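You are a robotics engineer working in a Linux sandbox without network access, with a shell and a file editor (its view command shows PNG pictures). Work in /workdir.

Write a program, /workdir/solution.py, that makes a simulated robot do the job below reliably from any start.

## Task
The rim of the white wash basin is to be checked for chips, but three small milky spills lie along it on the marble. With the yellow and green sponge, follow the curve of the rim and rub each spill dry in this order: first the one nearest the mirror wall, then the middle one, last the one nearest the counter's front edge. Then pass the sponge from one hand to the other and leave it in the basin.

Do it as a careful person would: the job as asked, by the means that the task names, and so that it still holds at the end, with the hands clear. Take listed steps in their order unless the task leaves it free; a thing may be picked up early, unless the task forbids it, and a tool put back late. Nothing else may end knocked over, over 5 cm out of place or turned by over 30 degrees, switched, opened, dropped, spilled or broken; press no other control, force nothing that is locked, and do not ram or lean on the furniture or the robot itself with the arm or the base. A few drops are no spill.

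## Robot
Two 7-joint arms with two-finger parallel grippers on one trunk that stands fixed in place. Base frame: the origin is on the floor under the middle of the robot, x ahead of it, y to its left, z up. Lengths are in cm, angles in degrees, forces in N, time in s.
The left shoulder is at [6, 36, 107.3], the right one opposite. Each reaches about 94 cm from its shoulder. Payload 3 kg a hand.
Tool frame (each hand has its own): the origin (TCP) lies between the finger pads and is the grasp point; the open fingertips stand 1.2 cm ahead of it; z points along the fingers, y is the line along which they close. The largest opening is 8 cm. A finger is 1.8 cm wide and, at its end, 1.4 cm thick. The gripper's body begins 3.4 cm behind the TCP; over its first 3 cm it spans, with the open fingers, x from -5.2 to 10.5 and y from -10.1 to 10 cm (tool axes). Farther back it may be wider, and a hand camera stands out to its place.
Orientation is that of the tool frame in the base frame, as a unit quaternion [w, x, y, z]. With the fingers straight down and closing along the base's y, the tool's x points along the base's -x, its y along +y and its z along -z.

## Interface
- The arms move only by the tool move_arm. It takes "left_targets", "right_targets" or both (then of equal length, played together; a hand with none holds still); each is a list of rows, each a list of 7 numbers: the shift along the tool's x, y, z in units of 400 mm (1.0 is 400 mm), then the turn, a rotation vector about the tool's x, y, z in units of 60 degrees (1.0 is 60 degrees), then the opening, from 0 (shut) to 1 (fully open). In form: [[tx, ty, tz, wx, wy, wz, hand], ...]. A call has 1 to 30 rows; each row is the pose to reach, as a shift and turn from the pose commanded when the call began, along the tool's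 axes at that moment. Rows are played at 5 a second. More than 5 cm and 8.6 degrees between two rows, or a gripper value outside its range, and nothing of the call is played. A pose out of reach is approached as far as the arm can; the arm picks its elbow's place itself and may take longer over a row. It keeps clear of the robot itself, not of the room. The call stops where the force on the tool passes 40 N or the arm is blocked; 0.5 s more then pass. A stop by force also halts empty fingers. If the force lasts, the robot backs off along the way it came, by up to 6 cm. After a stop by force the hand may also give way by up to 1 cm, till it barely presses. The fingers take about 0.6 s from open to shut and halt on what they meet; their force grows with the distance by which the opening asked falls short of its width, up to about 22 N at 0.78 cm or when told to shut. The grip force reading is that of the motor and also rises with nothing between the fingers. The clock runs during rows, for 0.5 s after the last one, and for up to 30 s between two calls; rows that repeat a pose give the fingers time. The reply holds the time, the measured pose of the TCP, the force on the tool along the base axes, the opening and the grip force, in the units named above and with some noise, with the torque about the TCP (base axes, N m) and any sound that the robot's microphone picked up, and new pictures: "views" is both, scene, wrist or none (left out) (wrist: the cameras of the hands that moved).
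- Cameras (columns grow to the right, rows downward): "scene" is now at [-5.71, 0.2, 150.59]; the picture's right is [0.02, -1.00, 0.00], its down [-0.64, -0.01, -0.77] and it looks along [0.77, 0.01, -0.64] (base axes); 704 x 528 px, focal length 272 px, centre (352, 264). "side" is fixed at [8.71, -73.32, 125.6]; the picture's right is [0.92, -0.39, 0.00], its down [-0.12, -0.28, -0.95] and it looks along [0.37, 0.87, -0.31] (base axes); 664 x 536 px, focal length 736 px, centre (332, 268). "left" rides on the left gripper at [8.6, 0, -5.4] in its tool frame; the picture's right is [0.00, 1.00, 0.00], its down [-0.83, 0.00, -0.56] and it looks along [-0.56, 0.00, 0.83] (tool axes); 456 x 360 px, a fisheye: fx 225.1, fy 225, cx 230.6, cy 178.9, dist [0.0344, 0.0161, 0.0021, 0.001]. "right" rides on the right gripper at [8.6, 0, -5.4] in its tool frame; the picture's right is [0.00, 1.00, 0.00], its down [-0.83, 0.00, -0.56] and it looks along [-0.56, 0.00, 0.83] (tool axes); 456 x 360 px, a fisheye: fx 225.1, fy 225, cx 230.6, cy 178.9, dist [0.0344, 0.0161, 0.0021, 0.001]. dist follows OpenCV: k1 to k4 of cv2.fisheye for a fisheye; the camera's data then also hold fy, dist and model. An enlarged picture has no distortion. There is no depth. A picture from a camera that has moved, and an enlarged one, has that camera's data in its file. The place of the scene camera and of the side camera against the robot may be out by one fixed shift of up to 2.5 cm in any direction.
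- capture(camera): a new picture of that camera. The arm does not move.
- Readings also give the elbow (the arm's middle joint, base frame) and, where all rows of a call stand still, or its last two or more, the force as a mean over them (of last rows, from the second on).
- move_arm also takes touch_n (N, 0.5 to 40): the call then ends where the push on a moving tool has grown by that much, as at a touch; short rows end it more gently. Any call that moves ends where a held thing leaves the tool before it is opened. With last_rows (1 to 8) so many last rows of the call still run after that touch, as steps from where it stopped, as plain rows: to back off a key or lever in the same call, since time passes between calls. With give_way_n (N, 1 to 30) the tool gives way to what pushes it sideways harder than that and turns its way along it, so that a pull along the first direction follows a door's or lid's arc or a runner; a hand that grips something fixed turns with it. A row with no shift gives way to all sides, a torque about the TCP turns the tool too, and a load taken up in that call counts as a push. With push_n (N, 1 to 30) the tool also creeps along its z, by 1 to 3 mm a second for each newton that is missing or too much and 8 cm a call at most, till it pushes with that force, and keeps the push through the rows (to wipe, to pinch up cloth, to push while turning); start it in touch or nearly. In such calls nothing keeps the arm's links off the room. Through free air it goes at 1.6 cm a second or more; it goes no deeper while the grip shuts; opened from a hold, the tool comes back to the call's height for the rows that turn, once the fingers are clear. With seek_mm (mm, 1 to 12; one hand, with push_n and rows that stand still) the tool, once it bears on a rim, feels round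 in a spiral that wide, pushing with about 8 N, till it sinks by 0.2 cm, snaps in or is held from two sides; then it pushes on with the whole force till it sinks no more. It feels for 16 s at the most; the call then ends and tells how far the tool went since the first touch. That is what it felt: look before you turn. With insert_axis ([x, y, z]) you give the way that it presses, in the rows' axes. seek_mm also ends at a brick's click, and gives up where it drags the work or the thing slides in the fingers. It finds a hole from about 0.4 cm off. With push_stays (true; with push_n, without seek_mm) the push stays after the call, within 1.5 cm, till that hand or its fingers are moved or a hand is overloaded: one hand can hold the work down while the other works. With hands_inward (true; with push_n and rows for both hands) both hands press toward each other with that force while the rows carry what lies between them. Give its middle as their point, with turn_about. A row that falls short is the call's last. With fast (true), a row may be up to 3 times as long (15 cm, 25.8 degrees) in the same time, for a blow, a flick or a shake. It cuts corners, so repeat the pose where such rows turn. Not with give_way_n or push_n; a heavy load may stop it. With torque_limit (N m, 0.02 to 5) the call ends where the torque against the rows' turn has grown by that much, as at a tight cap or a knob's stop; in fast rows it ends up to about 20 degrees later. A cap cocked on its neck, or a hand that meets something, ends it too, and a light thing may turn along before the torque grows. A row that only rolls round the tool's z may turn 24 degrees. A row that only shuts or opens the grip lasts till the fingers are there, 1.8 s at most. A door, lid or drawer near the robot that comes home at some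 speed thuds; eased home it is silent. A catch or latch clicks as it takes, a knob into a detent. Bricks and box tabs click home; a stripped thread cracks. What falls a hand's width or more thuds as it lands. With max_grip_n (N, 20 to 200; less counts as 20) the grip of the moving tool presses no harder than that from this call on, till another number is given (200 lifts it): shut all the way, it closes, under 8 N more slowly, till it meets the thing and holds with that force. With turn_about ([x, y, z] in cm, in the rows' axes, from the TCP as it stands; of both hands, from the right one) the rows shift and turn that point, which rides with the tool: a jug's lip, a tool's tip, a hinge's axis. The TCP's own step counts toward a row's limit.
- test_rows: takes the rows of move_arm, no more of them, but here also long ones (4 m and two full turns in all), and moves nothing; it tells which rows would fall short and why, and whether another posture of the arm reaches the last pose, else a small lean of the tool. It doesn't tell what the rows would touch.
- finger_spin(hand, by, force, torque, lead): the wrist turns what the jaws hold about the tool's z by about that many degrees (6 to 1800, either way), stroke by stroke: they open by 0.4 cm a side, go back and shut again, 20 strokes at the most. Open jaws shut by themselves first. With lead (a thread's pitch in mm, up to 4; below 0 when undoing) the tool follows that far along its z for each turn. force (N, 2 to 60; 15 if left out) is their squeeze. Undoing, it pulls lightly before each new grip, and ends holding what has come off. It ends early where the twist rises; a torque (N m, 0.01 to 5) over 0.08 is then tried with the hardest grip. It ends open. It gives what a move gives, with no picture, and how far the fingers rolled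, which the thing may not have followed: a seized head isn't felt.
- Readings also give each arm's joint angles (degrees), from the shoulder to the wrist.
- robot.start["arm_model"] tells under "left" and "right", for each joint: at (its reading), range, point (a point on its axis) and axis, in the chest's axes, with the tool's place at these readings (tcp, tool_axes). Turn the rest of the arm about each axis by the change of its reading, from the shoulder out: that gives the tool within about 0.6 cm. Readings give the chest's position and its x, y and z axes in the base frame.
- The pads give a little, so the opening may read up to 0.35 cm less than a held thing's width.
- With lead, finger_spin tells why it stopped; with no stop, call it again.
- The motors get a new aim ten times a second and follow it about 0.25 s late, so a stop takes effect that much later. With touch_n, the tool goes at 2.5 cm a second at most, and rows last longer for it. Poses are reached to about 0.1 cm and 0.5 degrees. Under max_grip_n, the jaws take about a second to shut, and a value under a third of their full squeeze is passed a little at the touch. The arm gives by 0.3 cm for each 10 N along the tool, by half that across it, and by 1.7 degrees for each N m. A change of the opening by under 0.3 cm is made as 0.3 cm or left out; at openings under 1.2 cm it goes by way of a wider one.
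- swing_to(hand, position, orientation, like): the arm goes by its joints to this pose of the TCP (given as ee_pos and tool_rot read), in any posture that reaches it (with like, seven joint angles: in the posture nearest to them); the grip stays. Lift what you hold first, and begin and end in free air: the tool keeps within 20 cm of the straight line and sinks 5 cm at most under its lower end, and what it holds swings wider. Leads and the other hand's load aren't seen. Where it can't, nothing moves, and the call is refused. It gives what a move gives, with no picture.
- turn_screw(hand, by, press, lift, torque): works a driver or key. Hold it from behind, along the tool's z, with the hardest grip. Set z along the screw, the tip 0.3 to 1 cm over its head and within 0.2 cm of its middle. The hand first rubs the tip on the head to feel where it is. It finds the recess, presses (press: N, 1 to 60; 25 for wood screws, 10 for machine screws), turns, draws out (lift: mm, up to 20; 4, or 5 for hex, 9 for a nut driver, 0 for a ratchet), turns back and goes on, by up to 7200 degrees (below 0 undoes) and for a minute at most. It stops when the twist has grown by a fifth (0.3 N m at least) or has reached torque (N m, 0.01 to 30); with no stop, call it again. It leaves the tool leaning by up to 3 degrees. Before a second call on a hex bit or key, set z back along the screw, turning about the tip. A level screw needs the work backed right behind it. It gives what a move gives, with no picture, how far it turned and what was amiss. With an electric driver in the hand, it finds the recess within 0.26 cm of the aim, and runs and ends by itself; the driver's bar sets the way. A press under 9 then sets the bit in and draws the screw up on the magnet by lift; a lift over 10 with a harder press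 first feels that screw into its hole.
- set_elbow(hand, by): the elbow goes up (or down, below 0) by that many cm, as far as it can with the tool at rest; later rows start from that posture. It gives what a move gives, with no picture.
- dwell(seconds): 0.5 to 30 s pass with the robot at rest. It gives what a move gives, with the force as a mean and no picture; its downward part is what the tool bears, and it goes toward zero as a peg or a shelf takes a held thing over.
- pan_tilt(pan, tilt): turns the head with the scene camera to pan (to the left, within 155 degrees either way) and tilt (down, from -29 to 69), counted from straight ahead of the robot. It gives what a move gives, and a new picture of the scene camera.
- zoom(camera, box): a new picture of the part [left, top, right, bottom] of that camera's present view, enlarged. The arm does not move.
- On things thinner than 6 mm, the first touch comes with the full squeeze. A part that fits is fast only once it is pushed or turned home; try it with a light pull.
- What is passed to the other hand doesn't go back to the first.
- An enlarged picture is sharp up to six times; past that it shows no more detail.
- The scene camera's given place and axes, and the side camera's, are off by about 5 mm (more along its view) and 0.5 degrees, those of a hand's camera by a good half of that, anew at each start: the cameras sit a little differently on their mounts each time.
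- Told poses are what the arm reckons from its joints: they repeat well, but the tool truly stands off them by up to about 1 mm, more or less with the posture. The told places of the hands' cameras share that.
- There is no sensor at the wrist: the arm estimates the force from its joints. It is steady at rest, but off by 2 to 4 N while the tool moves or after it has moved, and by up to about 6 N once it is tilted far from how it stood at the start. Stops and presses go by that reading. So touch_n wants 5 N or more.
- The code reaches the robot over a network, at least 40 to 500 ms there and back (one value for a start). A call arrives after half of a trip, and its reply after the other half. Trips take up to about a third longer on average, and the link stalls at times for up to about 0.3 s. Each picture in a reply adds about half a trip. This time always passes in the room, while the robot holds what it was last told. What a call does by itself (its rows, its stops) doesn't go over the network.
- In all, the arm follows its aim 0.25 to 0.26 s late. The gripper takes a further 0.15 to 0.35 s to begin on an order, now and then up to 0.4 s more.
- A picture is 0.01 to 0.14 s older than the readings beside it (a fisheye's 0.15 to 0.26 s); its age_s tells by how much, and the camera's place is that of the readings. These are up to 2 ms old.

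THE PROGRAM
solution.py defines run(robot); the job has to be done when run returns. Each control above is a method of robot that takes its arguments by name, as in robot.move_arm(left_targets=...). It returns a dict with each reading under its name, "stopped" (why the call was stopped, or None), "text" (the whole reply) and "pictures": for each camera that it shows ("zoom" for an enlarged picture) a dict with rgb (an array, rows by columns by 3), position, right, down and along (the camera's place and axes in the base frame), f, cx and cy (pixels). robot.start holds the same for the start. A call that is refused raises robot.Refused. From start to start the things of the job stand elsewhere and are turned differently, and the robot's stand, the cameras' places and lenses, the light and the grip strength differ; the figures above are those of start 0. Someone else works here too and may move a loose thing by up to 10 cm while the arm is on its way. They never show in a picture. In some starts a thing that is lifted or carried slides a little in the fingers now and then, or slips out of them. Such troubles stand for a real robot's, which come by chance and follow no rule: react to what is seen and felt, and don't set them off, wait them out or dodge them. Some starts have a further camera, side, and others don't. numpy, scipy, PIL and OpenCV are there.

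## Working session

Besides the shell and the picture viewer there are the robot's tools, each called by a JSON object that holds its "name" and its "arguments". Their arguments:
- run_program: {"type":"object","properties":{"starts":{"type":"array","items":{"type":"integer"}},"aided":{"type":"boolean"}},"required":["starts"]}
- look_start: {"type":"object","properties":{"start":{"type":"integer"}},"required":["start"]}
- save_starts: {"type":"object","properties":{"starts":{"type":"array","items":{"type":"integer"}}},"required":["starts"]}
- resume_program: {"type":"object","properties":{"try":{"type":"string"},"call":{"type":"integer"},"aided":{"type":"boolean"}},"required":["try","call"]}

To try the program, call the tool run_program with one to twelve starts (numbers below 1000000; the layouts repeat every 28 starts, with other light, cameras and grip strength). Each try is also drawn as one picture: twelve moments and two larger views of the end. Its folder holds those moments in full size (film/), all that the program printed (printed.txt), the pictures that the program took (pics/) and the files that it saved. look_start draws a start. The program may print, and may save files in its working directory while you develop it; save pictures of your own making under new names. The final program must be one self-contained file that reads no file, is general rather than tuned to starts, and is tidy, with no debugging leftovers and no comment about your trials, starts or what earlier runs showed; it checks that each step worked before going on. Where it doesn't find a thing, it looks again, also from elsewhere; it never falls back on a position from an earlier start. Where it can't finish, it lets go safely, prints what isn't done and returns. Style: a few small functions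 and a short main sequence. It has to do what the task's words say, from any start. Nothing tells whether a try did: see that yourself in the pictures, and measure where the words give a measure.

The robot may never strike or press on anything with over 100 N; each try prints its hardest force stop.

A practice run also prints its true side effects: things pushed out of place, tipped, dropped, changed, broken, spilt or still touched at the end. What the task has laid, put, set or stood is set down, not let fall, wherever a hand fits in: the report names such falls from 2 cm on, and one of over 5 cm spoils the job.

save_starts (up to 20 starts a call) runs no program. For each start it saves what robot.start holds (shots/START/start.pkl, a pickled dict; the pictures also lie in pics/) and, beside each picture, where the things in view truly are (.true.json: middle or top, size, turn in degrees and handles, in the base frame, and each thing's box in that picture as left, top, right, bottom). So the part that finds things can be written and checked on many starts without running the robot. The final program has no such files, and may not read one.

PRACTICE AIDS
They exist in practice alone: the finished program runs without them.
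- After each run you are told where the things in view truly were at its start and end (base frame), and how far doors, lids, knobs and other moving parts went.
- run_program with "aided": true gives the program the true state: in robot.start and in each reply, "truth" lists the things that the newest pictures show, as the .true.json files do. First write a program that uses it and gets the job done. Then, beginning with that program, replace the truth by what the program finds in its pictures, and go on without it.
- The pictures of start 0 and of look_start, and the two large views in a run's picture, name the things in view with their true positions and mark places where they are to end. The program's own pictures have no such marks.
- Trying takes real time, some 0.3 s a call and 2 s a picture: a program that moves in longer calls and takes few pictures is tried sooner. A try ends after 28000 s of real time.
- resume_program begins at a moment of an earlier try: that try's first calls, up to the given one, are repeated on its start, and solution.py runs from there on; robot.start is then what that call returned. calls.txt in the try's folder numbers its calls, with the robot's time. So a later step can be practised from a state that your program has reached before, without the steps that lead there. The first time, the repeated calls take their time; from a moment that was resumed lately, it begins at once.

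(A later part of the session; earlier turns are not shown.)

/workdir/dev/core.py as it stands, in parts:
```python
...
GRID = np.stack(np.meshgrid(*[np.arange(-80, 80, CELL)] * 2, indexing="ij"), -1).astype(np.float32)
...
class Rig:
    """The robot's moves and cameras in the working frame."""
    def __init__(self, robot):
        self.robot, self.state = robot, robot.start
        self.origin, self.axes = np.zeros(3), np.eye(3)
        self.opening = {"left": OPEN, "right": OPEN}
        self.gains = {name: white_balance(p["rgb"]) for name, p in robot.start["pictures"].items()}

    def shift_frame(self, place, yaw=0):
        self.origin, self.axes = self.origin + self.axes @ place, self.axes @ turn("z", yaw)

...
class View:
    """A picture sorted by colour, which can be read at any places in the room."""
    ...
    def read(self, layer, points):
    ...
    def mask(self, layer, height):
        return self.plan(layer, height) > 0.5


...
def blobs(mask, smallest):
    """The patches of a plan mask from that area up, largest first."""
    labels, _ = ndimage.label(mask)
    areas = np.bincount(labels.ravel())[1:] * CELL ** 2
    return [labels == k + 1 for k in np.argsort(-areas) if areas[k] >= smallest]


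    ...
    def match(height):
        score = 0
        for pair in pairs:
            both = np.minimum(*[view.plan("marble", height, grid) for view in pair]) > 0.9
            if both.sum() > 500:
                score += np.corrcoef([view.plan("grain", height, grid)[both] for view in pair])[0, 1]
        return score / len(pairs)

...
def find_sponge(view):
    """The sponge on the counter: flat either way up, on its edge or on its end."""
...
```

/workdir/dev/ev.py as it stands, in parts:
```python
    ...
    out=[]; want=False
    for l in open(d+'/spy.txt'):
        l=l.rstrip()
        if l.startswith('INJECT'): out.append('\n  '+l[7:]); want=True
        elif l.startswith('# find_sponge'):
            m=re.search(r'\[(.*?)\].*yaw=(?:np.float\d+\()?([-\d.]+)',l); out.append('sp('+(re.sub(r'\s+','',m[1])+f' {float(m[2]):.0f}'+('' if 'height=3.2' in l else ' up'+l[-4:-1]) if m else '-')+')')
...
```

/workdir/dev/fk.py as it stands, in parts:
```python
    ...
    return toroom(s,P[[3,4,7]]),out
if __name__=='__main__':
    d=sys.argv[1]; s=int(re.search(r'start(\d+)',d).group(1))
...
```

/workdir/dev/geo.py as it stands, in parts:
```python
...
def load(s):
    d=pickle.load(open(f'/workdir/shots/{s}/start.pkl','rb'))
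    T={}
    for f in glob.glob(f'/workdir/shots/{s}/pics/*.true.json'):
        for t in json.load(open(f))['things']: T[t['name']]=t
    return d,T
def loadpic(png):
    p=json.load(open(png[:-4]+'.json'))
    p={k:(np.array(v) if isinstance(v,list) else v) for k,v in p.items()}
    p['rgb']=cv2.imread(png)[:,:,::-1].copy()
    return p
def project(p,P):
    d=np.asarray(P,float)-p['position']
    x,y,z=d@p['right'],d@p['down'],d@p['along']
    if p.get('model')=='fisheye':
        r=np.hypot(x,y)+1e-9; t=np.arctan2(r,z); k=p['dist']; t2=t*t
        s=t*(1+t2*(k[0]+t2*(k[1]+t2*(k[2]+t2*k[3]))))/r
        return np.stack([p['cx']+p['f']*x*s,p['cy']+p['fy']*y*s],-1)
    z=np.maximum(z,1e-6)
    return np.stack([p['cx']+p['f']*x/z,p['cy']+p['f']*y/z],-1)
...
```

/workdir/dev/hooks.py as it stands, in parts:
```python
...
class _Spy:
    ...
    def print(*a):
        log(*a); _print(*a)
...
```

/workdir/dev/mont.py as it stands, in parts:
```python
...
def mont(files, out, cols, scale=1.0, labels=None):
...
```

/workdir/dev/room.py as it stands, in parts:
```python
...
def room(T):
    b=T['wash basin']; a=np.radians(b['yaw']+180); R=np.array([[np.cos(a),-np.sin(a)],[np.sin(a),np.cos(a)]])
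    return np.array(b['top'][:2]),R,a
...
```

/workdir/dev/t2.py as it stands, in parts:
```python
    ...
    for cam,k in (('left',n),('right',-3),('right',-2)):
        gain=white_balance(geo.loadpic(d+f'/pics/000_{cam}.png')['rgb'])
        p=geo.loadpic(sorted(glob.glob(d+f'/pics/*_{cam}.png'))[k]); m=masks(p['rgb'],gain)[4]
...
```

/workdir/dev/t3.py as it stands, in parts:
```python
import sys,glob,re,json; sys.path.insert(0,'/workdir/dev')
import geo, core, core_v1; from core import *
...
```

```bash
cd /workdir && cat > dev/t4.py <<'E'
import sys,glob,re,json; sys.path.insert(0,'/workdir/dev')
import geo, core, mont; from core import *; from room import room
np.set_printoptions(precision=1,suppress=True,linewidth=200)
class Fake: pass
def cases(prefix):
    """every picture handed to find_sponge, with the truth"""
    for d in sorted(glob.glob(f'/workdir/runs/{prefix}*')):
        lines=open(d+'/spy.txt').read().split('\n'); pics=[f for f in sorted(glob.glob(d+'/pics/*.png')) if '/000_' not in f]
        k=-1
        for i,l in enumerate(lines):
            if re.match(r'\d+ t=\S+ \S*(look|look_about) ',l):
                k+=1
                if lines[i+1].startswith('# find_sponge'):
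                    m=re.search(r'TRUE \[(.*?)\] yaw (\S+) top (\S+)',l)
                    yield d,pics[k],'tour' in l,(np.array(m[1].split(),float),float(m[2]),float(m[3])) if m else None
def view(d,f):
    s=int(d.split('start')[1])%28; _,T=geo.load(s); o,R,a=room(T); cam=f[:-4].split('_')[-1]
    r=Fake(); r.start={'pictures':{cam:geo.loadpic(d+f'/pics/000_{cam}.png')}}
    rig=Rig(r); rig.shift_frame([*o,89.5],np.degrees(a)); return View(rig,geo.loadpic(f),cam)
if __name__=='__main__':
    tiles=[];seen=set()
    for d,f,far,t in [*cases('016'),*cases('017')]:
        key=(d,far,tuple(t[0].round()) if t else None,tuple(geo.loadpic(f)['position'].round(-1)))
        if key in seen or t is None or t[0][1]>38: continue
        seen.add(key); v=view(d,f); out=f'{d[-11:]} {f[-13:-4]} {"far " if far else "near"} top {t[2]}'
        for h,*sides in ((3.2,6.6,9.6),(6.6,3.2,9.6),(9.6,3.2,6.6)):
            b=blobs(ndimage.binary_closing(v.mask('sponge',0)&v.mask('sponge',h),iterations=2),5)
            b=[x for x in b if np.linalg.norm(GRID[x].mean(0)-t[0][:2])<8]
            out+=' | '+(str(np.sort(cv2.minAreaRect(GRID[b[0]])[1])-sides)+f' {b[0].sum()*.04/np.prod(sides):.2f}' if b else '-')
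        r=find_sponge(v); ok=r is not None and abs(r.height-t[2])<1
        print(out,'' if ok else 'BAD')
        if not ok:
            im=v.picture['rgb'][:,:,::-1].copy(); im[v.sponge&~ndimage.binary_erosion(v.sponge)]=(255,0,255); cv2.putText(im,out[:24],(5,350),0,.6,(0,255,0),2); tiles.append(im)
    mont.mont(tiles[:16],'/workdir/dev/m1.png',4,0.8)
E
python3 dev/t4.py
```

```text
/016_start0 /084_left far  top 3.2 | [0.1 0.1] 0.93 | [ 2.6 -3.7] 1.01 | [-0.8 -1.6] 0.48 
/016_start0 /097_left far  top 3.2 | [0.1 0.1] 0.96 | [ 2.8 -3.4] 1.12 | [-0.2 -1.4] 0.69 
/016_start0 /101_left near top 3.2 | [0.1 0.3] 1.01 | [ 1.7 -3.1] 1.01 | [ 0.2 -3.1] 0.53 
/016_start0 /155_left far  top 3.2 | [-0.  0.] 0.94 | [ 1.8 -1.1] 1.29 | [0.5 0.8] 1.19 
/016_start0 /159_left near top 3.2 | [0.  0.2] 1.00 | [ 1.7 -3.5] 0.96 | [-0.3 -3.2] 0.46 
/016_start0 194_right far  top 9.5 | [-2.9 -1.2] 0.44 | [-0.3 -2.5] 0.62 | [-0.9 -0.5] 0.60 
/016_start0 197_right far  top 9.5 | [ 1.1 -0.6] 0.96 | [ 2.6 -2.8] 1.16 | [-0.  -0.6] 0.78 BAD
/016_start0 200_right near top 9.5 | [2.6 1.7] 1.30 | [ 2.7 -1.5] 1.31 | [-0.4 -1. ] 0.61 
/016_start0 209_right far  top 9.5 | [ 0.9 -0.5] 0.96 | [ 2.7 -3. ] 1.17 | [-0.1 -0.7] 0.77 BAD
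/016_start1 /092_left far  top 3.2 | [-0.1 -0.4] 0.87 | [ 2.4 -2.3] 1.21 | [ 1.7 -1.2] 1.11 
/016_start1 /096_left near top 3.2 | [-0.3 -0.2] 0.89 | [ 1.5 -3.8] 0.86 | [-0.5 -3.4] 0.40 
/016_start1 133_right far  top 3.2 | [-0.4  0.2] 0.91 | [ 1.9 -0.9] 1.36 | [0.9 1.1] 1.42 
/016_start1 136_right near top 3.2 | [-0.1 -0. ] 0.92 | [ 1.6 -3.6] 0.92 | [-0.4 -3.4] 0.46 
/016_start2 /088_left far  top 9.5 | [-1.2 -2.2] 0.58 | [ 0.6 -3. ] 0.75 | [-0.8 -0.8] 0.58 BAD
/016_start2 /091_left far  top 9.5 | [ 0.4 -0.4] 0.86 | [ 1.8 -2.2] 1.11 | [ 0.  -0.8] 0.85 BAD
/016_start2 /095_left near top 9.5 | [-1.  5.] 1.10 | [0.8 0. ] 1.12 | [-0.6 -1.2] 0.64 BAD
/016_start2 /117_left far  top 9.5 | [0.6 0. ] 0.73 | [ 2.  -1.8] 1.01 | [ 0.2 -0.6] 0.71 BAD
/016_start3 /104_left far  top 9.5 | [-0.8 -2. ] 0.63 | [ 0.8 -3. ] 0.83 | [-0.7 -0.6] 0.66 
/016_start3 /107_left far  top 9.5 | [0.4 0. ] 0.86 | [ 1.8 -1.8] 1.12 | [-0.  -0.6] 0.88 BAD
/016_start3 /111_left near top 9.5 | [-1.   4.7] 1.15 | [ 0.9 -0. ] 1.21 | [-0.4 -1.2] 0.69 BAD
/016_start7 /085_left far  top 3.2 | [-0. -0.] 0.93 | [ 1.8 -1.2] 1.29 | [0.5 0.7] 1.17 
/016_start7 /089_left near top 3.2 | [-0.3 -0.3] 0.91 | [ 1.5 -3.6] 0.91 | [-0.1 -3.3] 0.47 
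/016_start7 /124_left far  top 9.5 | [-0.7 -1.6] 0.61 | [ 1.1 -2.8] 0.79 | [-0.4 -1.1] 0.59 BAD
/016_start7 /127_left far  top 9.5 | [ 1.3 -0.7] 0.88 | [ 2.4 -2. ] 1.16 | [ 0.3 -0.4] 0.89 
/016_start7 /131_left far  top 9.5 | [-2.6 -0.2] 0.51 | [ 0.2 -2. ] 0.73 | [-0.2 -0.6] 0.71 
/016_start9 /122_left far  top 3.2 | [-0.4 -0.4] 0.89 | [ 2.2 -1.6] 1.32 | [1.  0.6] 1.35 
/016_start9 /126_left near top 3.2 | [-0.6 -0.6] 0.83 | [ 1.2 -4. ] 0.82 | [-0.4 -3.6] 0.40 
/017_start0 105_right far  top 9.5 | [-2.8 -1.2] 0.46 | [-0.  -2.5] 0.68 | [-0.6 -0.6] 0.70 
/017_start0 108_right near top 9.5 | [-2.2  1.5] 0.70 | [ 0.4 -1.4] 0.92 | [-0.3 -0.8] 0.78 
/017_start0 116_right far  top 3.2 | [-0.4 -0. ] 0.88 | [ 2. -1.] 1.36 | [1. 1.] 1.45 
/017_start0 120_right near top 3.2 | [-0.4 -0.5] 0.86 | [ 1.5 -3.7] 0.87 | [-0.3 -3.2] 0.46 
017_start12 /094_left far  top 3.2 | [-0.2 -0.2] 0.87 | [ 2.  -2.2] 1.12 | [ 0.6 -1.1] 0.93 
017_start12 /098_left near top 3.2 | [-0.3 -0.4] 0.90 | [ 1.5 -3.4] 0.93 | [ 0.2 -3.1] 0.56 
017_start12 135_right far  top 9.5 | [-2.8 -0.9] 0.47 | [-0.2 -2.3] 0.66 | [-1.  -0.5] 0.62 
017_start12 138_right near top 9.5 | [-1.9  2.2] 0.80 | [ 0.7 -0.8] 1.05 | [-0.  -0.4] 0.90 BAD
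017_start12 146_right far  top 3.2 | [-0.3  0.5] 0.95 | [ 2.  -0.7] 1.45 | [1.1 1.4] 1.56 
017_start12 150_right near top 3.2 | [0.1 0.1] 0.99 | [ 1.8 -3.3] 1.00 | [ 0.2 -3.2] 0.54 
/017_start2 /092_left far  top 9.4 | [-1.  -2.2] 0.59 | [ 0.8 -3. ] 0.77 | [-0.8 -0.8] 0.60 BAD
/017_start2 /096_left near top 9.4 | [-2.1  1.7] 0.73 | [ 0.4 -1.2] 0.94 | [-0.1 -0.6] 0.80 
/017_start2 /104_left far  top 3.1 | [ 0.1 -0.1] 0.94 | [ 2.6 -1. ] 1.55 | [2. 1.] 1.80 
/017_start2 /108_left near top 3.1 | [-0.2 -0.4] 0.90 | [ 1.6 -3.6] 0.92 | [-0.2 -3.4] 0.51 
/017_start2 147_right far  top 3.2 | [-0.2 -1.4] 0.70 | [ 2.  -2.6] 1.05 | [ 1.  -0.4] 1.09 BAD
/017_start2 150_right near top 3.2 | [-0.3 -0.5] 0.87 | [ 2.  -2.5] 1.17 | [ 1.  -1.2] 1.06 
/017_start2 155_right far  top 3.2 | [-0.3 -1.6] 0.69 | [ 2.  -2.4] 1.04 | [ 1.  -0.4] 1.08 BAD
/017_start3 /106_left far  top 9.5 | [-0.8 -2. ] 0.62 | [ 0.8 -3. ] 0.82 | [-0.6 -0.8] 0.65 
/017_start3 /110_left near top 9.5 | [-2.1  1.6] 0.73 | [ 0.5 -1.3] 0.94 | [-0.2 -0.8] 0.81 
/017_start3 /118_left far  top 3.2 | [0.3 0.2] 1.00 | [ 3. -1.] 1.64 | [2.2 1.2] 1.91 
/017_start3 /122_left near top 3.2 | [-0.2 -0.6] 0.90 | [ 1.6 -3.8] 0.90 | [-0.4 -3.4] 0.48 
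/017_start3 160_right far  top 3.2 | [-0.1 -2.2] 0.65 | [ 2.2 -3. ] 0.97 | [ 1.1 -0.9] 1.00 BAD
/017_start3 164_right near top 3.2 | [-0.2 -0.4] 0.92 | [ 2.2 -2.4] 1.23 | [ 1.2 -1.2] 1.10 
/017_start3 190_right far  top 3.2 | [ 0.  -0.4] 0.89 | [ 1.6 -2.4] 1.02 | [ 0.  -1.3] 0.71 
/017_start3 193_right near top 3.2 | [-0.2 -0.3] 0.91 | [ 1.6 -3.6] 0.94 | [-0.1 -3.1] 0.51 
/017_start5 /096_left far  top 9.5 | [-1.5  0.8] 0.66 | [ 0.4 -1.9] 0.78 | [-1.  -0.9] 0.50 BAD
/017_start5 /100_left far  top 9.5 | [-0.2 -2.2] 0.68 | [ 1.4 -3. ] 0.92 | [-0.1 -0.8] 0.78 
/017_start5 /103_left near top 9.5 | [-2.4  0.8] 0.63 | [ 0.3 -1.7] 0.83 | [-0.4 -1.1] 0.69 
/017_start5 /137_left far  top 3.2 | [-0.7 -0.1] 0.85 | [ 0.8 -1.4] 1.03 | [-1.   0.5] 0.74 
/017_start5 /141_left near top 3.2 | [-0.4 -0.7] 0.84 | [ 1.4 -3.9] 0.84 | [-0.3 -3.3] 0.43 
/017_start5 176_right far  top 3.2 | [-4.4 -4.4] 0.11 | - | - BAD
/017_start5 180_right far  top 3.2 | [-0.5 -0.3] 0.86 | [ 1.3 -2.6] 0.95 | [-0.3 -1.9] 0.61 
/017_start5 183_right near top 3.2 | [-0.4 -0.3] 0.89 | [ 1.7 -2.5] 1.10 | [ 0.5 -1.4] 0.86 
/017_start7 /096_left far  top 6.5 | [-2.7 -3.2] 0.32 | [-0.7 -4.1] 0.35 | - BAD
/017_start7 /100_left far  top 6.5 | [-1.  1.] 0.85 | [ 0.3 -0.1] 0.95 | [-1.6  1.5] 0.51 BAD
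/017_start7 /103_left near top 6.5 | [-2.5  3.1] 0.66 | [-0.3 -1.1] 0.67 | [-1.  -1.8] 0.44 
/017_start7 /109_left far  top 6.5 | [-3.  -3.2] 0.32 | [-0.9 -4.2] 0.33 | - BAD
/017_start7 /137_left far  top 3.2 | [-0.2 -0.7] 0.77 | [ 2.3 -1.7] 1.20 | [1.6 0.3] 1.34 
/017_start7 /141_left near top 3.2 | [-0.  -0.4] 0.91 | [ 1.6 -3.5] 0.94 | [ 0.2 -3.2] 0.54 
```

View /workdir/dev/m1.png

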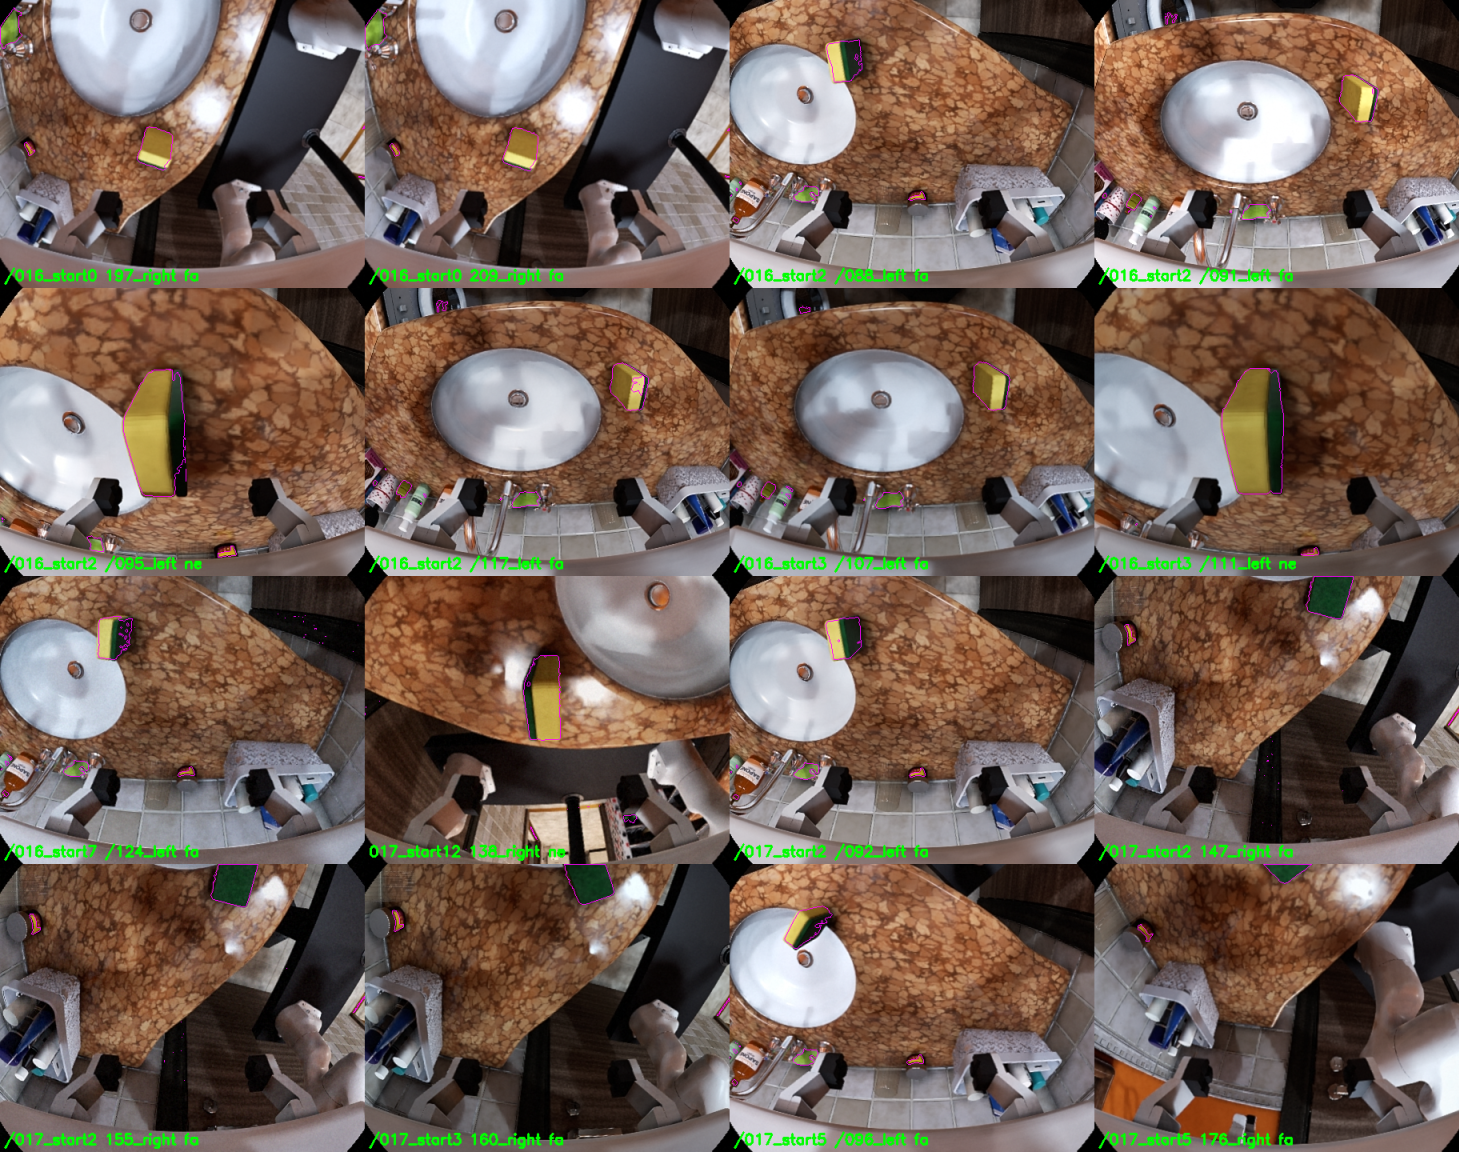

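```bash
cd /workdir && cat -n dev/core.py
```

```text
     1	"""Rub three spills off the marble round a basin, pass the sponge over and leave it in the basin.
     2	
     3	Lengths are in cm, angles in degrees. Once the basin is found, all places are in its frame: the origin
     4	is its middle at counter height, x points to the mirror wall, y to the left and z up.
     5	"""
     6	import re
     7	from collections import namedtuple
     8	from contextlib import suppress
     9	
    10	import cv2
    11	import numpy as np
    12	from scipy import ndimage
    13	from scipy.spatial.transform import Rotation
    14	
    15	LENGTH, WIDTH, THICKNESS = 9.6, 6.6, 3.2
    16	OPEN, HOLD, NARROW = 8.0, 3.2, 2.0
    17	FINGERTIP, GRIP_HEIGHT, CLEAR_HEIGHT, BASIN_DEPTH = 1.2, 2.4, 26, 15.7
    18	FREE_SPOT = np.array([-3, 36])
    19	EASY_YAW = {"left": 0, "right": 105}
    20	LOOKOUTS = [[-7, 18, 33], [-7, 36, 30], [-14, 10, 30], [-12, 28, 27], [-2, 28, 30]]
    21	MARBLE = np.array([1.0, 0.62, 0.4])
    22	CELL = 0.2
    23	GRID = np.stack(np.meshgrid(*[np.arange(-80, 80, CELL)] * 2, indexing="ij"), -1).astype(np.float32)
    24	
    25	Sponge = namedtuple("Sponge", "centre yaw height")
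    26	
    27	
    28	class Trouble(Exception):
    29	    """A step can't be done."""
    30	
    31	
    32	class LostGrip(Trouble):
    33	    """The sponge has to be picked up again."""
    34	
    35	
    36	def turn(axis, angle):
    37	    return Rotation.from_euler(axis, angle, degrees=True).as_matrix()
    38	
    39	
    40	def down(yaw):
    41	    """Tool axes with the fingers straight down."""
    42	    return turn("z", yaw) @ np.diag([-1.0, 1.0, -1.0])
    43	
    44	
    45	def heading(vector):
    46	    return np.degrees(np.arctan2(vector[1], vector[0]))
    47	
    48	
    49	def nearest_yaw(yaw, wanted):
    50	    """Of the two directions along a line, the one nearer to the wanted one."""
    51	    return (yaw - wanted + 90) % 180 - 90 + wanted
    52	
    53	
    54	def first(what, findings):
    55	    """Go on looking till something is found."""
    56	    for found in findings:
    57	        if found is not None:
    58	            return found
    59	    raise Trouble(f"{what} could not be found")
    60	
    61	
    62	class Rig:
    63	    """The robot's moves and cameras in the working frame."""
    64	
    65	    def __init__(self, robot):
    66	        self.robot, self.state = robot, robot.start
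    67	        self.origin, self.axes = np.zeros(3), np.eye(3)
    68	        self.opening = {"left": OPEN, "right": OPEN}
    69	        self.gains = {name: white_balance(p["rgb"]) for name, p in robot.start["pictures"].items()}
    70	
    71	    def shift_frame(self, place, yaw=0):
    72	        self.origin, self.axes = self.origin + self.axes @ place, self.axes @ turn("z", yaw)
    73	
    74	    def from_base(self, place, axes):
    75	        return (np.array(place) - self.origin) @ self.axes, self.axes.T @ axes
    76	
    77	    def pose(self, hand):
    78	        axes = Rotation.from_quat(np.roll(self.state[hand + "_tool_rot"], -1)).as_matrix()
    79	        return self.from_base(self.state[hand + "_ee_pos"], axes)
    80	
    81	    def holds(self, hand):
    82	        return self.opening[hand] == HOLD and self.state[hand + "_finger_force"] > 2
    83	
    84	    def play(self, hand, poses, **options):
    85	        place, axes = self.pose(hand)
    86	        rows = [[*((p - place) @ axes / 40), *Rotation.from_matrix(axes.T @ a).as_rotvec(degrees=True) / 60,
    87	                 self.opening[hand] / OPEN] for p, a in poses]
    88	        self.state = self.robot.move_arm(**{hand + "_targets": np.array(rows).tolist()}, **options)
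    89	
    90	    def move(self, hand, *goals, step=3.0, **options):
    91	        """Go straight through the goals (place, axes). The grip force tells whether the sponge is still held."""
    92	        poses, held = [self.pose(hand)], self.holds(hand)
    93	        for place, axes in goals:
    94	            place0, axes0 = poses[-1]
    95	            shift, spin = place - place0, Rotation.from_matrix(axes0.T @ axes).as_rotvec()
    96	            count = int(max(np.linalg.norm(shift) / step, np.degrees(np.linalg.norm(spin)) / 6)) + 1
    97	            poses += [(place0 + shift * s, axes0 @ Rotation.from_rotvec(spin * s).as_matrix())
    98	                      for s in np.arange(1, count + 1) / count]
    99	        del poses[0]
   100	        while poses:
   101	            self.play(hand, poses[:30], **options)
   102	            stop = self.state["stopped"]
   103	            if held and not self.holds(hand):
   104	                raise LostGrip("the sponge slipped out")
   105	            if stop and "left the tool" not in stop:
   106	                if "touch_n" in options:
   107	                    return
   108	                raise Trouble(f"the {hand} arm {stop}")
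   109	            del poses[:int(re.search(r"\d+", stop)[0]) if stop else 30]
   110	
   111	    def rise(self, hand, height):
   112	        place, axes = self.pose(hand)
   113	        if place[2] < height:
   114	            self.move(hand, ([*place[:2], height], axes))
   115	
   116	    def feel_down(self, hand, lowest, step=0.5):
   117	        """Sink till something is touched; returns the height reached."""
   118	        place, axes = self.pose(hand)
   119	        self.move(hand, ([*place[:2], lowest], axes), step=step, touch_n=6)
   120	        return self.pose(hand)[0][2]
   121	
   122	    def grip(self, hand, opening):
   123	        self.opening[hand] = opening
   124	        for _ in range(4):
   125	            self.play(hand, [self.pose(hand)] * 3)
   126	            if not self.state["stopped"]:
   127	                break
   128	
   129	    def swing(self, hand, place, axes):
   130	        """Go to a pose by the joints, in a posture like that of the start."""
   131	        self.state = self.robot.swing_to(
   132	            hand=hand, position=(self.origin + self.axes @ place).tolist(),
   133	            orientation=np.roll(Rotation.from_matrix(self.axes @ axes).as_quat(), 1).tolist(),
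   134	            like=self.robot.start[hand + "_joint angles"])
   135	        if self.state["stopped"]:
   136	            raise Trouble(f"the {hand} arm {self.state['stopped']}")
   137	
   138	    def raise_elbow(self, hand):
   139	        self.state = self.robot.set_elbow(hand=hand, by=20)
   140	
   141	    def look(self, camera):
   142	        self.state = self.robot.dwell(seconds=0.5)
   143	        return View(self, self.robot.capture(camera=camera)["pictures"][camera], camera)
   144	
   145	    def look_about(self):
   146	        """The scene camera's views with the head turned one way after another."""
   147	        for pan in (0, 25, -25):
   148	            yield View(self, self.robot.pan_tilt(pan=pan, tilt=45)["pictures"]["scene"], "scene")
   149	
   150	    def tour(self, hand, places):
   151	        """The hand camera's views from one place after another."""
   152	        for place in places:
   153	            self.move(hand, (place, down(EASY_YAW[hand])))
   154	            yield self.look(hand)
   155	
   156	
   157	class View:
   158	    """A picture sorted by colour, which can be read at any places in the room."""
   159	
   160	    def __init__(self, rig, picture, camera):
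   161	        self.rig, self.picture = rig, picture
   162	        r, g, b = np.moveaxis(cv2.GaussianBlur(picture["rgb"] * rig.gains[camera], (0, 0), 0.7) + 1, -1, 0)
   163	        no_fingers = np.arange(len(r))[:, None] < len(r) * (1 if camera == "scene" else 0.65)
   164	        self.marble = no_fingers & (np.abs(g / r - MARBLE[1]) < 0.2) & (np.abs(b / r - MARBLE[2]) < 0.25) & (r > 25)
   165	        self.white = no_fingers & (b > 0.76 * r) & (g < 1.25 * r) & (b > 45)
   166	        self.sponge = (g > 0.5 * r) & (b / g < np.minimum(0.75 * g / r - 0.1, 0.87)) & (g > 8)
   167	        self.grain = np.log(r) - cv2.GaussianBlur(np.log(r), (0, 0), 4)
   168	
   169	    def read(self, layer, points):
   170	        p = self.picture
   171	        place, axes = self.rig.from_base(p["position"], np.column_stack([p["right"], p["down"], p["along"]]))
   172	        x, y, z = np.moveaxis((points - place) @ axes, -1, 0)
   173	        scale = 1 / np.maximum(z, 1e-3)
   174	        if p.get("model") == "fisheye":
   175	            radius = np.hypot(x, y) + 1e-9
   176	            angle = np.arctan2(radius, z)
   177	            scale = angle * np.polyval([*p["dist"][::-1], 1], angle ** 2) / radius
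   178	        pixels = np.float32([p["cx"] + p["f"] * x * scale, p["cy"] + p.get("fy", p["f"]) * y * scale])
   179	        return cv2.remap(np.float32(getattr(self, layer)), *pixels, cv2.INTER_LINEAR)
   180	
   181	    def plan(self, layer, height, grid=GRID):
   182	        return self.read(layer, np.dstack([grid, np.full(grid.shape[:2], height)]))
   183	
   184	    def mask(self, layer, height):
   185	        return self.plan(layer, height) > 0.5
   186	
   187	
   188	def white_balance(rgb):
   189	    """Gains that bring the marble to its own colour."""
   190	    ratios = (rgb / (rgb[..., :1] + 1.0)).reshape(-1, 3)
   191	    marble = (np.abs(ratios - MARBLE) < 0.22).all(1)
   192	    return MARBLE / np.median(ratios[marble], 0) if marble.any() else np.ones(3)
   193	
   194	
   195	def blobs(mask, smallest):
   196	    """The patches of a plan mask from that area up, largest first."""
   197	    labels, _ = ndimage.label(mask)
   198	    areas = np.bincount(labels.ravel())[1:] * CELL ** 2
   199	    return [labels == k + 1 for k in np.argsort(-areas) if areas[k] >= smallest]
   200	
   201	
   202	def rim_distance(points, rim):
   203	    """How far points lie outside the ellipse with these semi-axes."""
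   204	    size = np.linalg.norm(points / rim, axis=-1) + 1e-6
   205	    return (1 - 1 / size) * np.linalg.norm(points, axis=-1)
   206	
   207	
   208	def find_counter(pairs):
   209	    """The height at which the marble's pattern agrees in each pair of views."""
   210	    grid = GRID[::3, ::3]
   211	
   212	    def match(height):
   213	        score = 0
   214	        for pair in pairs:
   215	            both = np.minimum(*[view.plan("marble", height, grid) for view in pair]) > 0.9
   216	            if both.sum() > 500:
   217	                score += np.corrcoef([view.plan("grain", height, grid)[both] for view in pair])[0, 1]
   218	        return score / len(pairs)
   219	
   220	    rough = max(np.arange(-50, -12, 0.75), key=match)
   221	    height = max(rough + np.arange(-0.6, 0.7, 0.15), key=match)
   222	    return height if match(height) > 0.3 else None
   223	
   224	
   225	def find_basin(view):
   226	    """Middle, yaw and semi-axes of the white ellipse just under the marble."""
   227	    white, marble = ndimage.binary_fill_holes(view.mask("white", -1.7)), view.mask("marble", -1.7)
   228	    for core in blobs(ndimage.distance_transform_edt(white) > 7 / CELL, 50):
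   229	        body = ndimage.distance_transform_edt(~core) < 7.2 / CELL
   230	        good = edge = GRID[body & ~ndimage.binary_erosion(body) & ndimage.binary_dilation(marble, iterations=6)]
   231	        if len(edge) * CELL < 60:
   232	            continue
   233	        for _ in range(6):
   234	            centre, size, yaw = cv2.fitEllipse(good)
   235	            rim = np.array(size) / 2
   236	            miss = np.abs(rim_distance((edge - centre) @ turn("z", yaw)[:2, :2], rim))
   237	            good = edge[miss <= max(0.4, np.percentile(miss, 75))]
   238	        if (miss < 0.6).sum() * CELL > 0.6 * np.pi * rim.sum() and 10 < rim[0] < 0.9 * rim[1] < 30:
   239	            base = view.rig.from_base(np.zeros(3), np.eye(3))[0]
   240	            return np.array([*centre, 0]), nearest_yaw(yaw, heading(centre - base[:2])), rim
   241	    return None
   242	
   243	
   244	def find_spills(views, rim):
   245	    """Middles of the three spills, from the wall to the front. Glare shifts between views; a spill stays."""
   246	    gap = rim_distance(GRID, rim)
   247	    milky = np.all([view.mask("white", 0) for view in views], 0) & (gap > 1) & (gap < 14) & (GRID[..., 0] < rim[0])
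   248	    spills = [GRID[blob].mean(0) for blob in blobs(ndimage.binary_opening(milky, iterations=2), 4)[:3]]
   249	    return sorted(spills, key=lambda spill: -spill[0]) if len(spills) == 3 else None
   250	
   251	
   252	def find_sponge(view):
   253	    """The sponge on the counter: flat either way up, on its edge or on its end."""
   254	    for height, *sides in ((THICKNESS, WIDTH, LENGTH), (WIDTH, THICKNESS, LENGTH), (LENGTH, THICKNESS, WIDTH)):
   255	        footprint = view.mask("sponge", 0) & view.mask("sponge", height)
   256	        for blob in blobs(ndimage.binary_closing(footprint, iterations=2), 0.6 * np.prod(sides)):
   257	            centre, size, yaw = cv2.minAreaRect(GRID[blob])
   258	            if np.abs(np.sort(size) - sides).max() < 1.2:
   259	                return Sponge(np.array(centre), yaw + 90 * (size[0] < size[1]), height)
   260	    return None
   261	
   262	
   263	def held_by_middle(rig, hand):
   264	    """Whether the sponge's end sticks out of the fingers by half its length."""
   265	    view, (place, axes) = rig.look(hand), rig.pose(hand)
   266	    along = np.arange(0, 9, CELL)
   267	    underside = np.array([[[x, y, GRIP_HEIGHT] for y in np.arange(-2, 2.1, 0.5)] for x in along])
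   268	    covered = view.read("sponge", place + underside @ axes.T).mean(1) > 0.7
   269	    return abs(along[covered].max(initial=0) - LENGTH / 2) < 1.3
   270	
   271	
   272	def lies_in_basin(view):
   273	    return bool(blobs(view.mask("sponge", THICKNESS - BASIN_DEPTH) & (np.linalg.norm(GRID, axis=-1) < 15), 25))
   274	
   275	
   276	def step_back(rig, shift):
   277	    """Shift each hand; returns its views before and after."""
   278	    pairs = []
   279	    for hand in ("right", "left"):
   280	        before, (place, axes) = rig.look(hand), rig.pose(hand)
   281	        rig.move(hand, (place + shift, axes))
   282	        pairs.append((before, rig.look(hand)))
   283	    return pairs
   284	
   285	
   286	def survey(rig):
   287	    """Set the working frame on the basin; returns the rim's semi-axes and the spills."""
   288	    rig.shift_frame([50, 0, min(rig.pose(hand)[0][2] for hand in rig.opening) + 5])
   289	    height = first("the counter", (find_counter(step_back(rig, shift)) for shift in ([-10, 0, 5], [8, 0, 3])))
   290	    rig.shift_frame([0, 0, height])
   291	    rig.move("right", ([-10, -38, rig.pose("right")[0][2]], down(0)))
   292	    place, yaw, _ = first("the basin", map(find_basin, rig.look_about()))
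   293	    rig.shift_frame(place, yaw)
   294	    place, yaw, rim = first("the basin", map(find_basin, rig.tour("left", LOOKOUTS[::2])))
   295	    rig.shift_frame(place, yaw)
   296	    over_basin = rig.look("left")
   297	    return rim, first("three spills", (find_spills([over_basin, view], rim) for view in rig.tour("left", LOOKOUTS[1:])))
   298	
   299	
   300	def lack_of_room(sponge):
   301	    """How far the hand on the sponge would reach into the row of things by the wall; the basket stands out most."""
   302	    hand = np.array([[x, y] for x in np.linspace(-5.2, 10.5, 9) for y in np.linspace(-10.1, 10.1, 11)])
   303	    x, y = (sponge.centre + hand @ down(sponge.yaw)[:2, :2].T).T
   304	    return (x - np.where(y > 41, 13, 22)).max()
   305	
   306	
   307	def draw_forward(rig, hand, sponge):
   308	    """Slide the sponge away from the wall under the fingertips, till the hand fits over it."""
   309	    axes = turn("y", -20) @ down(0)
   310	    x, y = sponge.centre + [1.8, 0]
   311	    rig.grip(hand, NARROW)
   312	    rig.move(hand, ([x - 8, y, CLEAR_HEIGHT], axes), ([x - 8, y, 9], axes), ([x, y, 6.5], axes))
   313	    height = rig.feel_down(hand, 2.5, step=0.2)
   314	    rig.move(hand, ([x - lack_of_room(sponge) - 4, y, height], axes), step=0.8)
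   315	    rig.rise(hand, 10)
   316	
   317	
   318	def tip_over(rig, hand, sponge):
   319	    """Lay a standing sponge flat with a push at its top, toward the free part of the counter."""
   320	    push = turn("z", nearest_yaw(sponge.yaw + 90, heading(FREE_SPOT - sponge.centre)))[:, 0]
   321	    top, axes = np.array([*sponge.centre, sponge.height - 1]), rig.pose(hand)[1]
   322	    rig.grip(hand, NARROW)
   323	    rig.move(hand, (top - 6 * push + [0, 0, 4], axes), (top - 6 * push, axes), (top + 3 * push, axes), step=1)
   324	
   325	
   326	def close_on_sponge(rig, hand):
   327	    place, axes = rig.pose(hand)
   328	    rig.move(hand, ([*place[:2], GRIP_HEIGHT], axes))
   329	    rig.grip(hand, HOLD)
   330	
   331	
   332	def grasp(rig, hand, sponge):
   333	    """Feel the counter with the fingertips on both sides of the sponge, and take it across its middle."""
   334	    rig.move(hand, ([*sponge.centre, 5.5], down(sponge.yaw)))
   335	    counter = rig.feel_down(hand, -1, step=0.2) - FINGERTIP
   336	    if abs(counter) > 1.7:
   337	        return False
   338	    rig.shift_frame([0, 0, counter])
   339	    close_on_sponge(rig, hand)
   340	    return rig.holds(hand) and held_by_middle(rig, hand)
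   341	
   342	
   343	def fetch(rig, hand):
   344	    """Pick the sponge up from wherever it is on the counter. It is sought from high up, then again from near."""
   345	    for _ in range(8):
   346	        rig.grip(hand, OPEN)
   347	        rig.rise(hand, CLEAR_HEIGHT)
   348	        far = first("the sponge", map(find_sponge, rig.tour(hand, LOOKOUTS[1:])))
   349	        far = far._replace(yaw=nearest_yaw(far.yaw, EASY_YAW[hand] - 15))
   350	        if lack_of_room(far) > 0:
   351	            draw_forward(rig, hand, far)
   352	            continue
   353	        rig.move(hand, *[([*far.centre, height], down(far.yaw)) for height in (CLEAR_HEIGHT, far.height + 8.5)])
   354	        near = find_sponge(rig.look(hand))
   355	        if near and near.height > THICKNESS:
   356	            tip_over(rig, hand, near)
   357	        elif near and np.linalg.norm(near.centre - far.centre) < 1.5:
   358	            if grasp(rig, hand, near._replace(yaw=nearest_yaw(near.yaw, far.yaw))):
   359	                rig.rise(hand, 5)
   360	                rig.move(hand, ([*np.minimum(near.centre, FREE_SPOT), 5], down(far.yaw)))
   361	                return
   362	    raise Trouble("the sponge could not be picked up")
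   363	
   364	
   365	def set_aside(rig, hand):
   366	    """Lay a held sponge on the counter beside the basin and let go."""
   367	    with suppress(LostGrip):
   368	        if rig.holds(hand):
   369	            rig.rise(hand, 6)
   370	            rig.move(hand, *[([*FREE_SPOT - 5, height], down(EASY_YAW[hand])) for height in (13, 7)])
   371	            rig.feel_down(hand, 1.4)
   372	    rig.grip(hand, OPEN)
   373	
   374	
   375	def round_rim(spot, rim):
   376	    """Semi-axes of the ellipse that runs beside the rim through the spot, and the spot's angle on it."""
   377	    track = rim + rim_distance(spot, rim)
   378	    track = track * np.linalg.norm(spot / track)
   379	    return track, np.arctan2(*(spot / track)[::-1])
   380	
   381	
   382	def on_track(track, angle, height):
   383	    """The hand's pose at that angle, with the sponge turned along the track as far as is easy."""
   384	    yaw = heading(track * [np.sin(angle), -np.cos(angle)])
   385	    return np.array([*track * [np.cos(angle), np.sin(angle)], height]), down(np.clip(yaw, -20, 40))
   386	
   387	
   388	def touch_down(rig, spot, rim):
   389	    """Put the sponge on the marble and grip it anew if it has slid in the fingers; returns the hand's height."""
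   390	    rig.move("left", *[on_track(*round_rim(spot, rim), height) for height in (6, 4.5)])
   391	    if abs(rig.feel_down("left", 1.4) - GRIP_HEIGHT) > 0.7:
   392	        rig.grip("left", OPEN)
   393	        close_on_sponge(rig, "left")
   394	        if not rig.holds("left"):
   395	            raise LostGrip("the sponge is not between the fingers")
   396	    return rig.pose("left")[0][2]
   397	
   398	
   399	def rub(rig, start, spill, rim):
   400	    """Slide along the rim from the start to the spill, and rub to and fro over its whole width."""
   401	    height = touch_down(rig, start, rim)
   402	    (track0, angle0), (track, angle) = round_rim(start, rim), round_rim(spill, rim)
   403	    if angle != angle0:
   404	        rig.move("left", *[on_track(track0 + (track - track0) * s, angle0 + (angle - angle0) * s, height)
   405	                           for s in np.linspace(0.2, 1, 5)], step=1.5, push_n=4)
   406	    middle, axes = on_track(track, angle, rig.pose("left")[0][2])
   407	    strokes = [on_track(track + outward, angle + along / track.mean(), middle[2])[0]
   408	               for outward in (0, 1.2, -1.2, 0) for along in (-2.5, 2.5)]
   409	    rig.move("left", *[(place, axes) for place in [*strokes, middle]], step=1.3, push_n=6)
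   410	
   411	
   412	def looks_dry(rig, spill, rim):
   413	    """Whether nothing milky stays at the spill's place. What shifts with the viewpoint is glare."""
   414	    place, axes = on_track(*round_rim(spill, rim), 11)
   415	    wet = (np.linalg.norm(GRID - spill, axis=-1) < 5) & (rim_distance(GRID, rim) > 1)
   416	    rig.rise("left", 6)
   417	    for aside in (0, 4, -4):
   418	        rig.move("left", (place + axes @ [-6, aside, 0], axes))
   419	        wet &= rig.look("left").mask("white", 0)
   420	        if wet.sum() * CELL ** 2 < 0.1:
   421	            return True
   422	    return False
   423	
   424	
   425	def wipe(rig, previous, spill, rim):
   426	    for start in (previous, spill, spill):
   427	        rub(rig, start, spill, rim)
   428	        if looks_dry(rig, spill, rim):
   429	            return
   430	    raise Trouble("the spill stays wet")
   431	
   432	
   433	def offer(rig):
   434	    """The left hand holds the sponge upright toward the right, over the counter and near the robot's middle."""
   435	    ahead = -(rig.origin[1] - 12 * rig.axes[1, 0]) / rig.axes[1, 1]
   436	    meet = np.array([-12, np.clip(ahead + 4, 18, 27), 15.0])
   437	    rig.move("left", (meet - [0, 0, 2], down(20)))
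   438	    rig.raise_elbow("left")
   439	    rig.move("left", (meet, rig.axes.T @ turn("x", -90) @ down(90)))
   440	
   441	
   442	def take_over(rig):
   443	    """The right hand takes the sponge's upper end and the left opens. Failing that, the right goes back."""
   444	    axes = rig.axes.T @ turn("x", 90) @ down(90)
   445	    end = rig.pose("left")[0] + axes @ [-2.8, 0, -1.6]
   446	    way = [rig.pose("right"), (end + axes @ [0, 0, -20] + [-8, 0, 8], rig.axes.T @ down(80)),
   447	           (end + axes @ [0, 0, -14] + [-6, 0, 3], axes), (end + axes @ [0, 0, -7], axes)]
   448	    rig.move("right", *way[1:])
   449	    if rig.holds("left") and held_by_middle(rig, "left"):
   450	        rig.move("right", (end, axes), step=1)
   451	        rig.grip("right", HOLD)
   452	    if rig.holds("right"):
   453	        rig.grip("left", OPEN)
   454	    if not rig.holds("right"):
   455	        rig.grip("right", OPEN)
   456	        rig.move("right", *way[::-1])
   457	
   458	
   459	def pass_over(rig):
   460	    with suppress(LostGrip):
   461	        offer(rig)
   462	        take_over(rig)
   463	    passed, (place, axes) = rig.holds("right"), rig.pose("left")
   464	    rig.move("left", (place - 6 * axes[:, 2], axes), step=1.5)
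   465	    rig.move("left", (place - 10 * axes[:, 2] + [0, 0, 12], axes))
   466	    rig.swing("left", [-4, 52, 32], down(0))
   467	    if not passed:
   468	        set_aside(rig, "left")
   469	        raise LostGrip("the right hand did not get the sponge")
   470	
   471	
   472	def put_in_basin(rig):
   473	    """Go in under the spout, lay the sponge on the basin's floor beside the plug and come out the same way."""
   474	    axes = down(177)
   475	    way = [(place, axes) for place in ([-8, 7, 4], [-3.5, 6.3, -2.5], [-3.5, 6.3, -8])]
   476	    rig.move("right", ([-12, 24, 12], down(90)), ([-12, 22, 6], axes))
   477	    with suppress(LostGrip):
   478	        rig.move("right", *way)
   479	        for _ in range(2):
   480	            rig.feel_down("right", -BASIN_DEPTH - 2)
   481	    rig.grip("right", WIDTH + 0.8)
   482	    rig.rise("right", 6 - BASIN_DEPTH)
   483	    rig.move("right", *[pose for pose in way[:0:-1] if pose[0][2] > rig.pose("right")[0][2]], way[0])
   484	    seen = lies_in_basin(rig.look("right"))
   485	    rig.move("right", ([-13, 10, 12], axes), ([-18, 10, CLEAR_HEIGHT], axes))
   486	    if not (seen or any(map(lies_in_basin, rig.look_about()))):
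   487	        raise LostGrip("the sponge is not in the basin")
   488	
   489	
   490	def with_sponge(rig, hand, step, *details):
   491	    """Do a step with the sponge in that hand, and over again if the grip is lost."""
   492	    for _ in range(5):
   493	        with suppress(LostGrip):
   494	            if not rig.holds(hand):
   495	                fetch(rig, hand)
   496	            return step(rig, *details)
   497	    raise Trouble("the sponge does not stay in the hand")
   498	
   499	
   500	def let_go(rig):
   501	    for hand in rig.opening:
   502	        with suppress(Trouble, rig.robot.Refused):
   503	            if rig.holds(hand):
   504	                set_aside(rig, hand)
   505	                rig.rise(hand, CLEAR_HEIGHT)
   506	
   507	
   508	def run(robot):
   509	    rig = Rig(robot)
   510	    undone = ["the back spill", "the middle spill", "the front spill", "the pass", "the sponge in the basin"]
   511	    try:
   512	        rim, spills = survey(rig)
   513	        for previous, spill in zip([spills[0], *spills], spills):
   514	            with_sponge(rig, "left", wipe, previous, spill, rim)
   515	            undone.pop(0)
   516	        with_sponge(rig, "left", pass_over)
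   517	        undone.pop(0)
   518	        with_sponge(rig, "right", put_in_basin)
   519	    except (Trouble, robot.Refused) as trouble:
   520	        let_go(rig)
   521	        print(f"Not done: {', '.join(undone)} ({trouble})")
```

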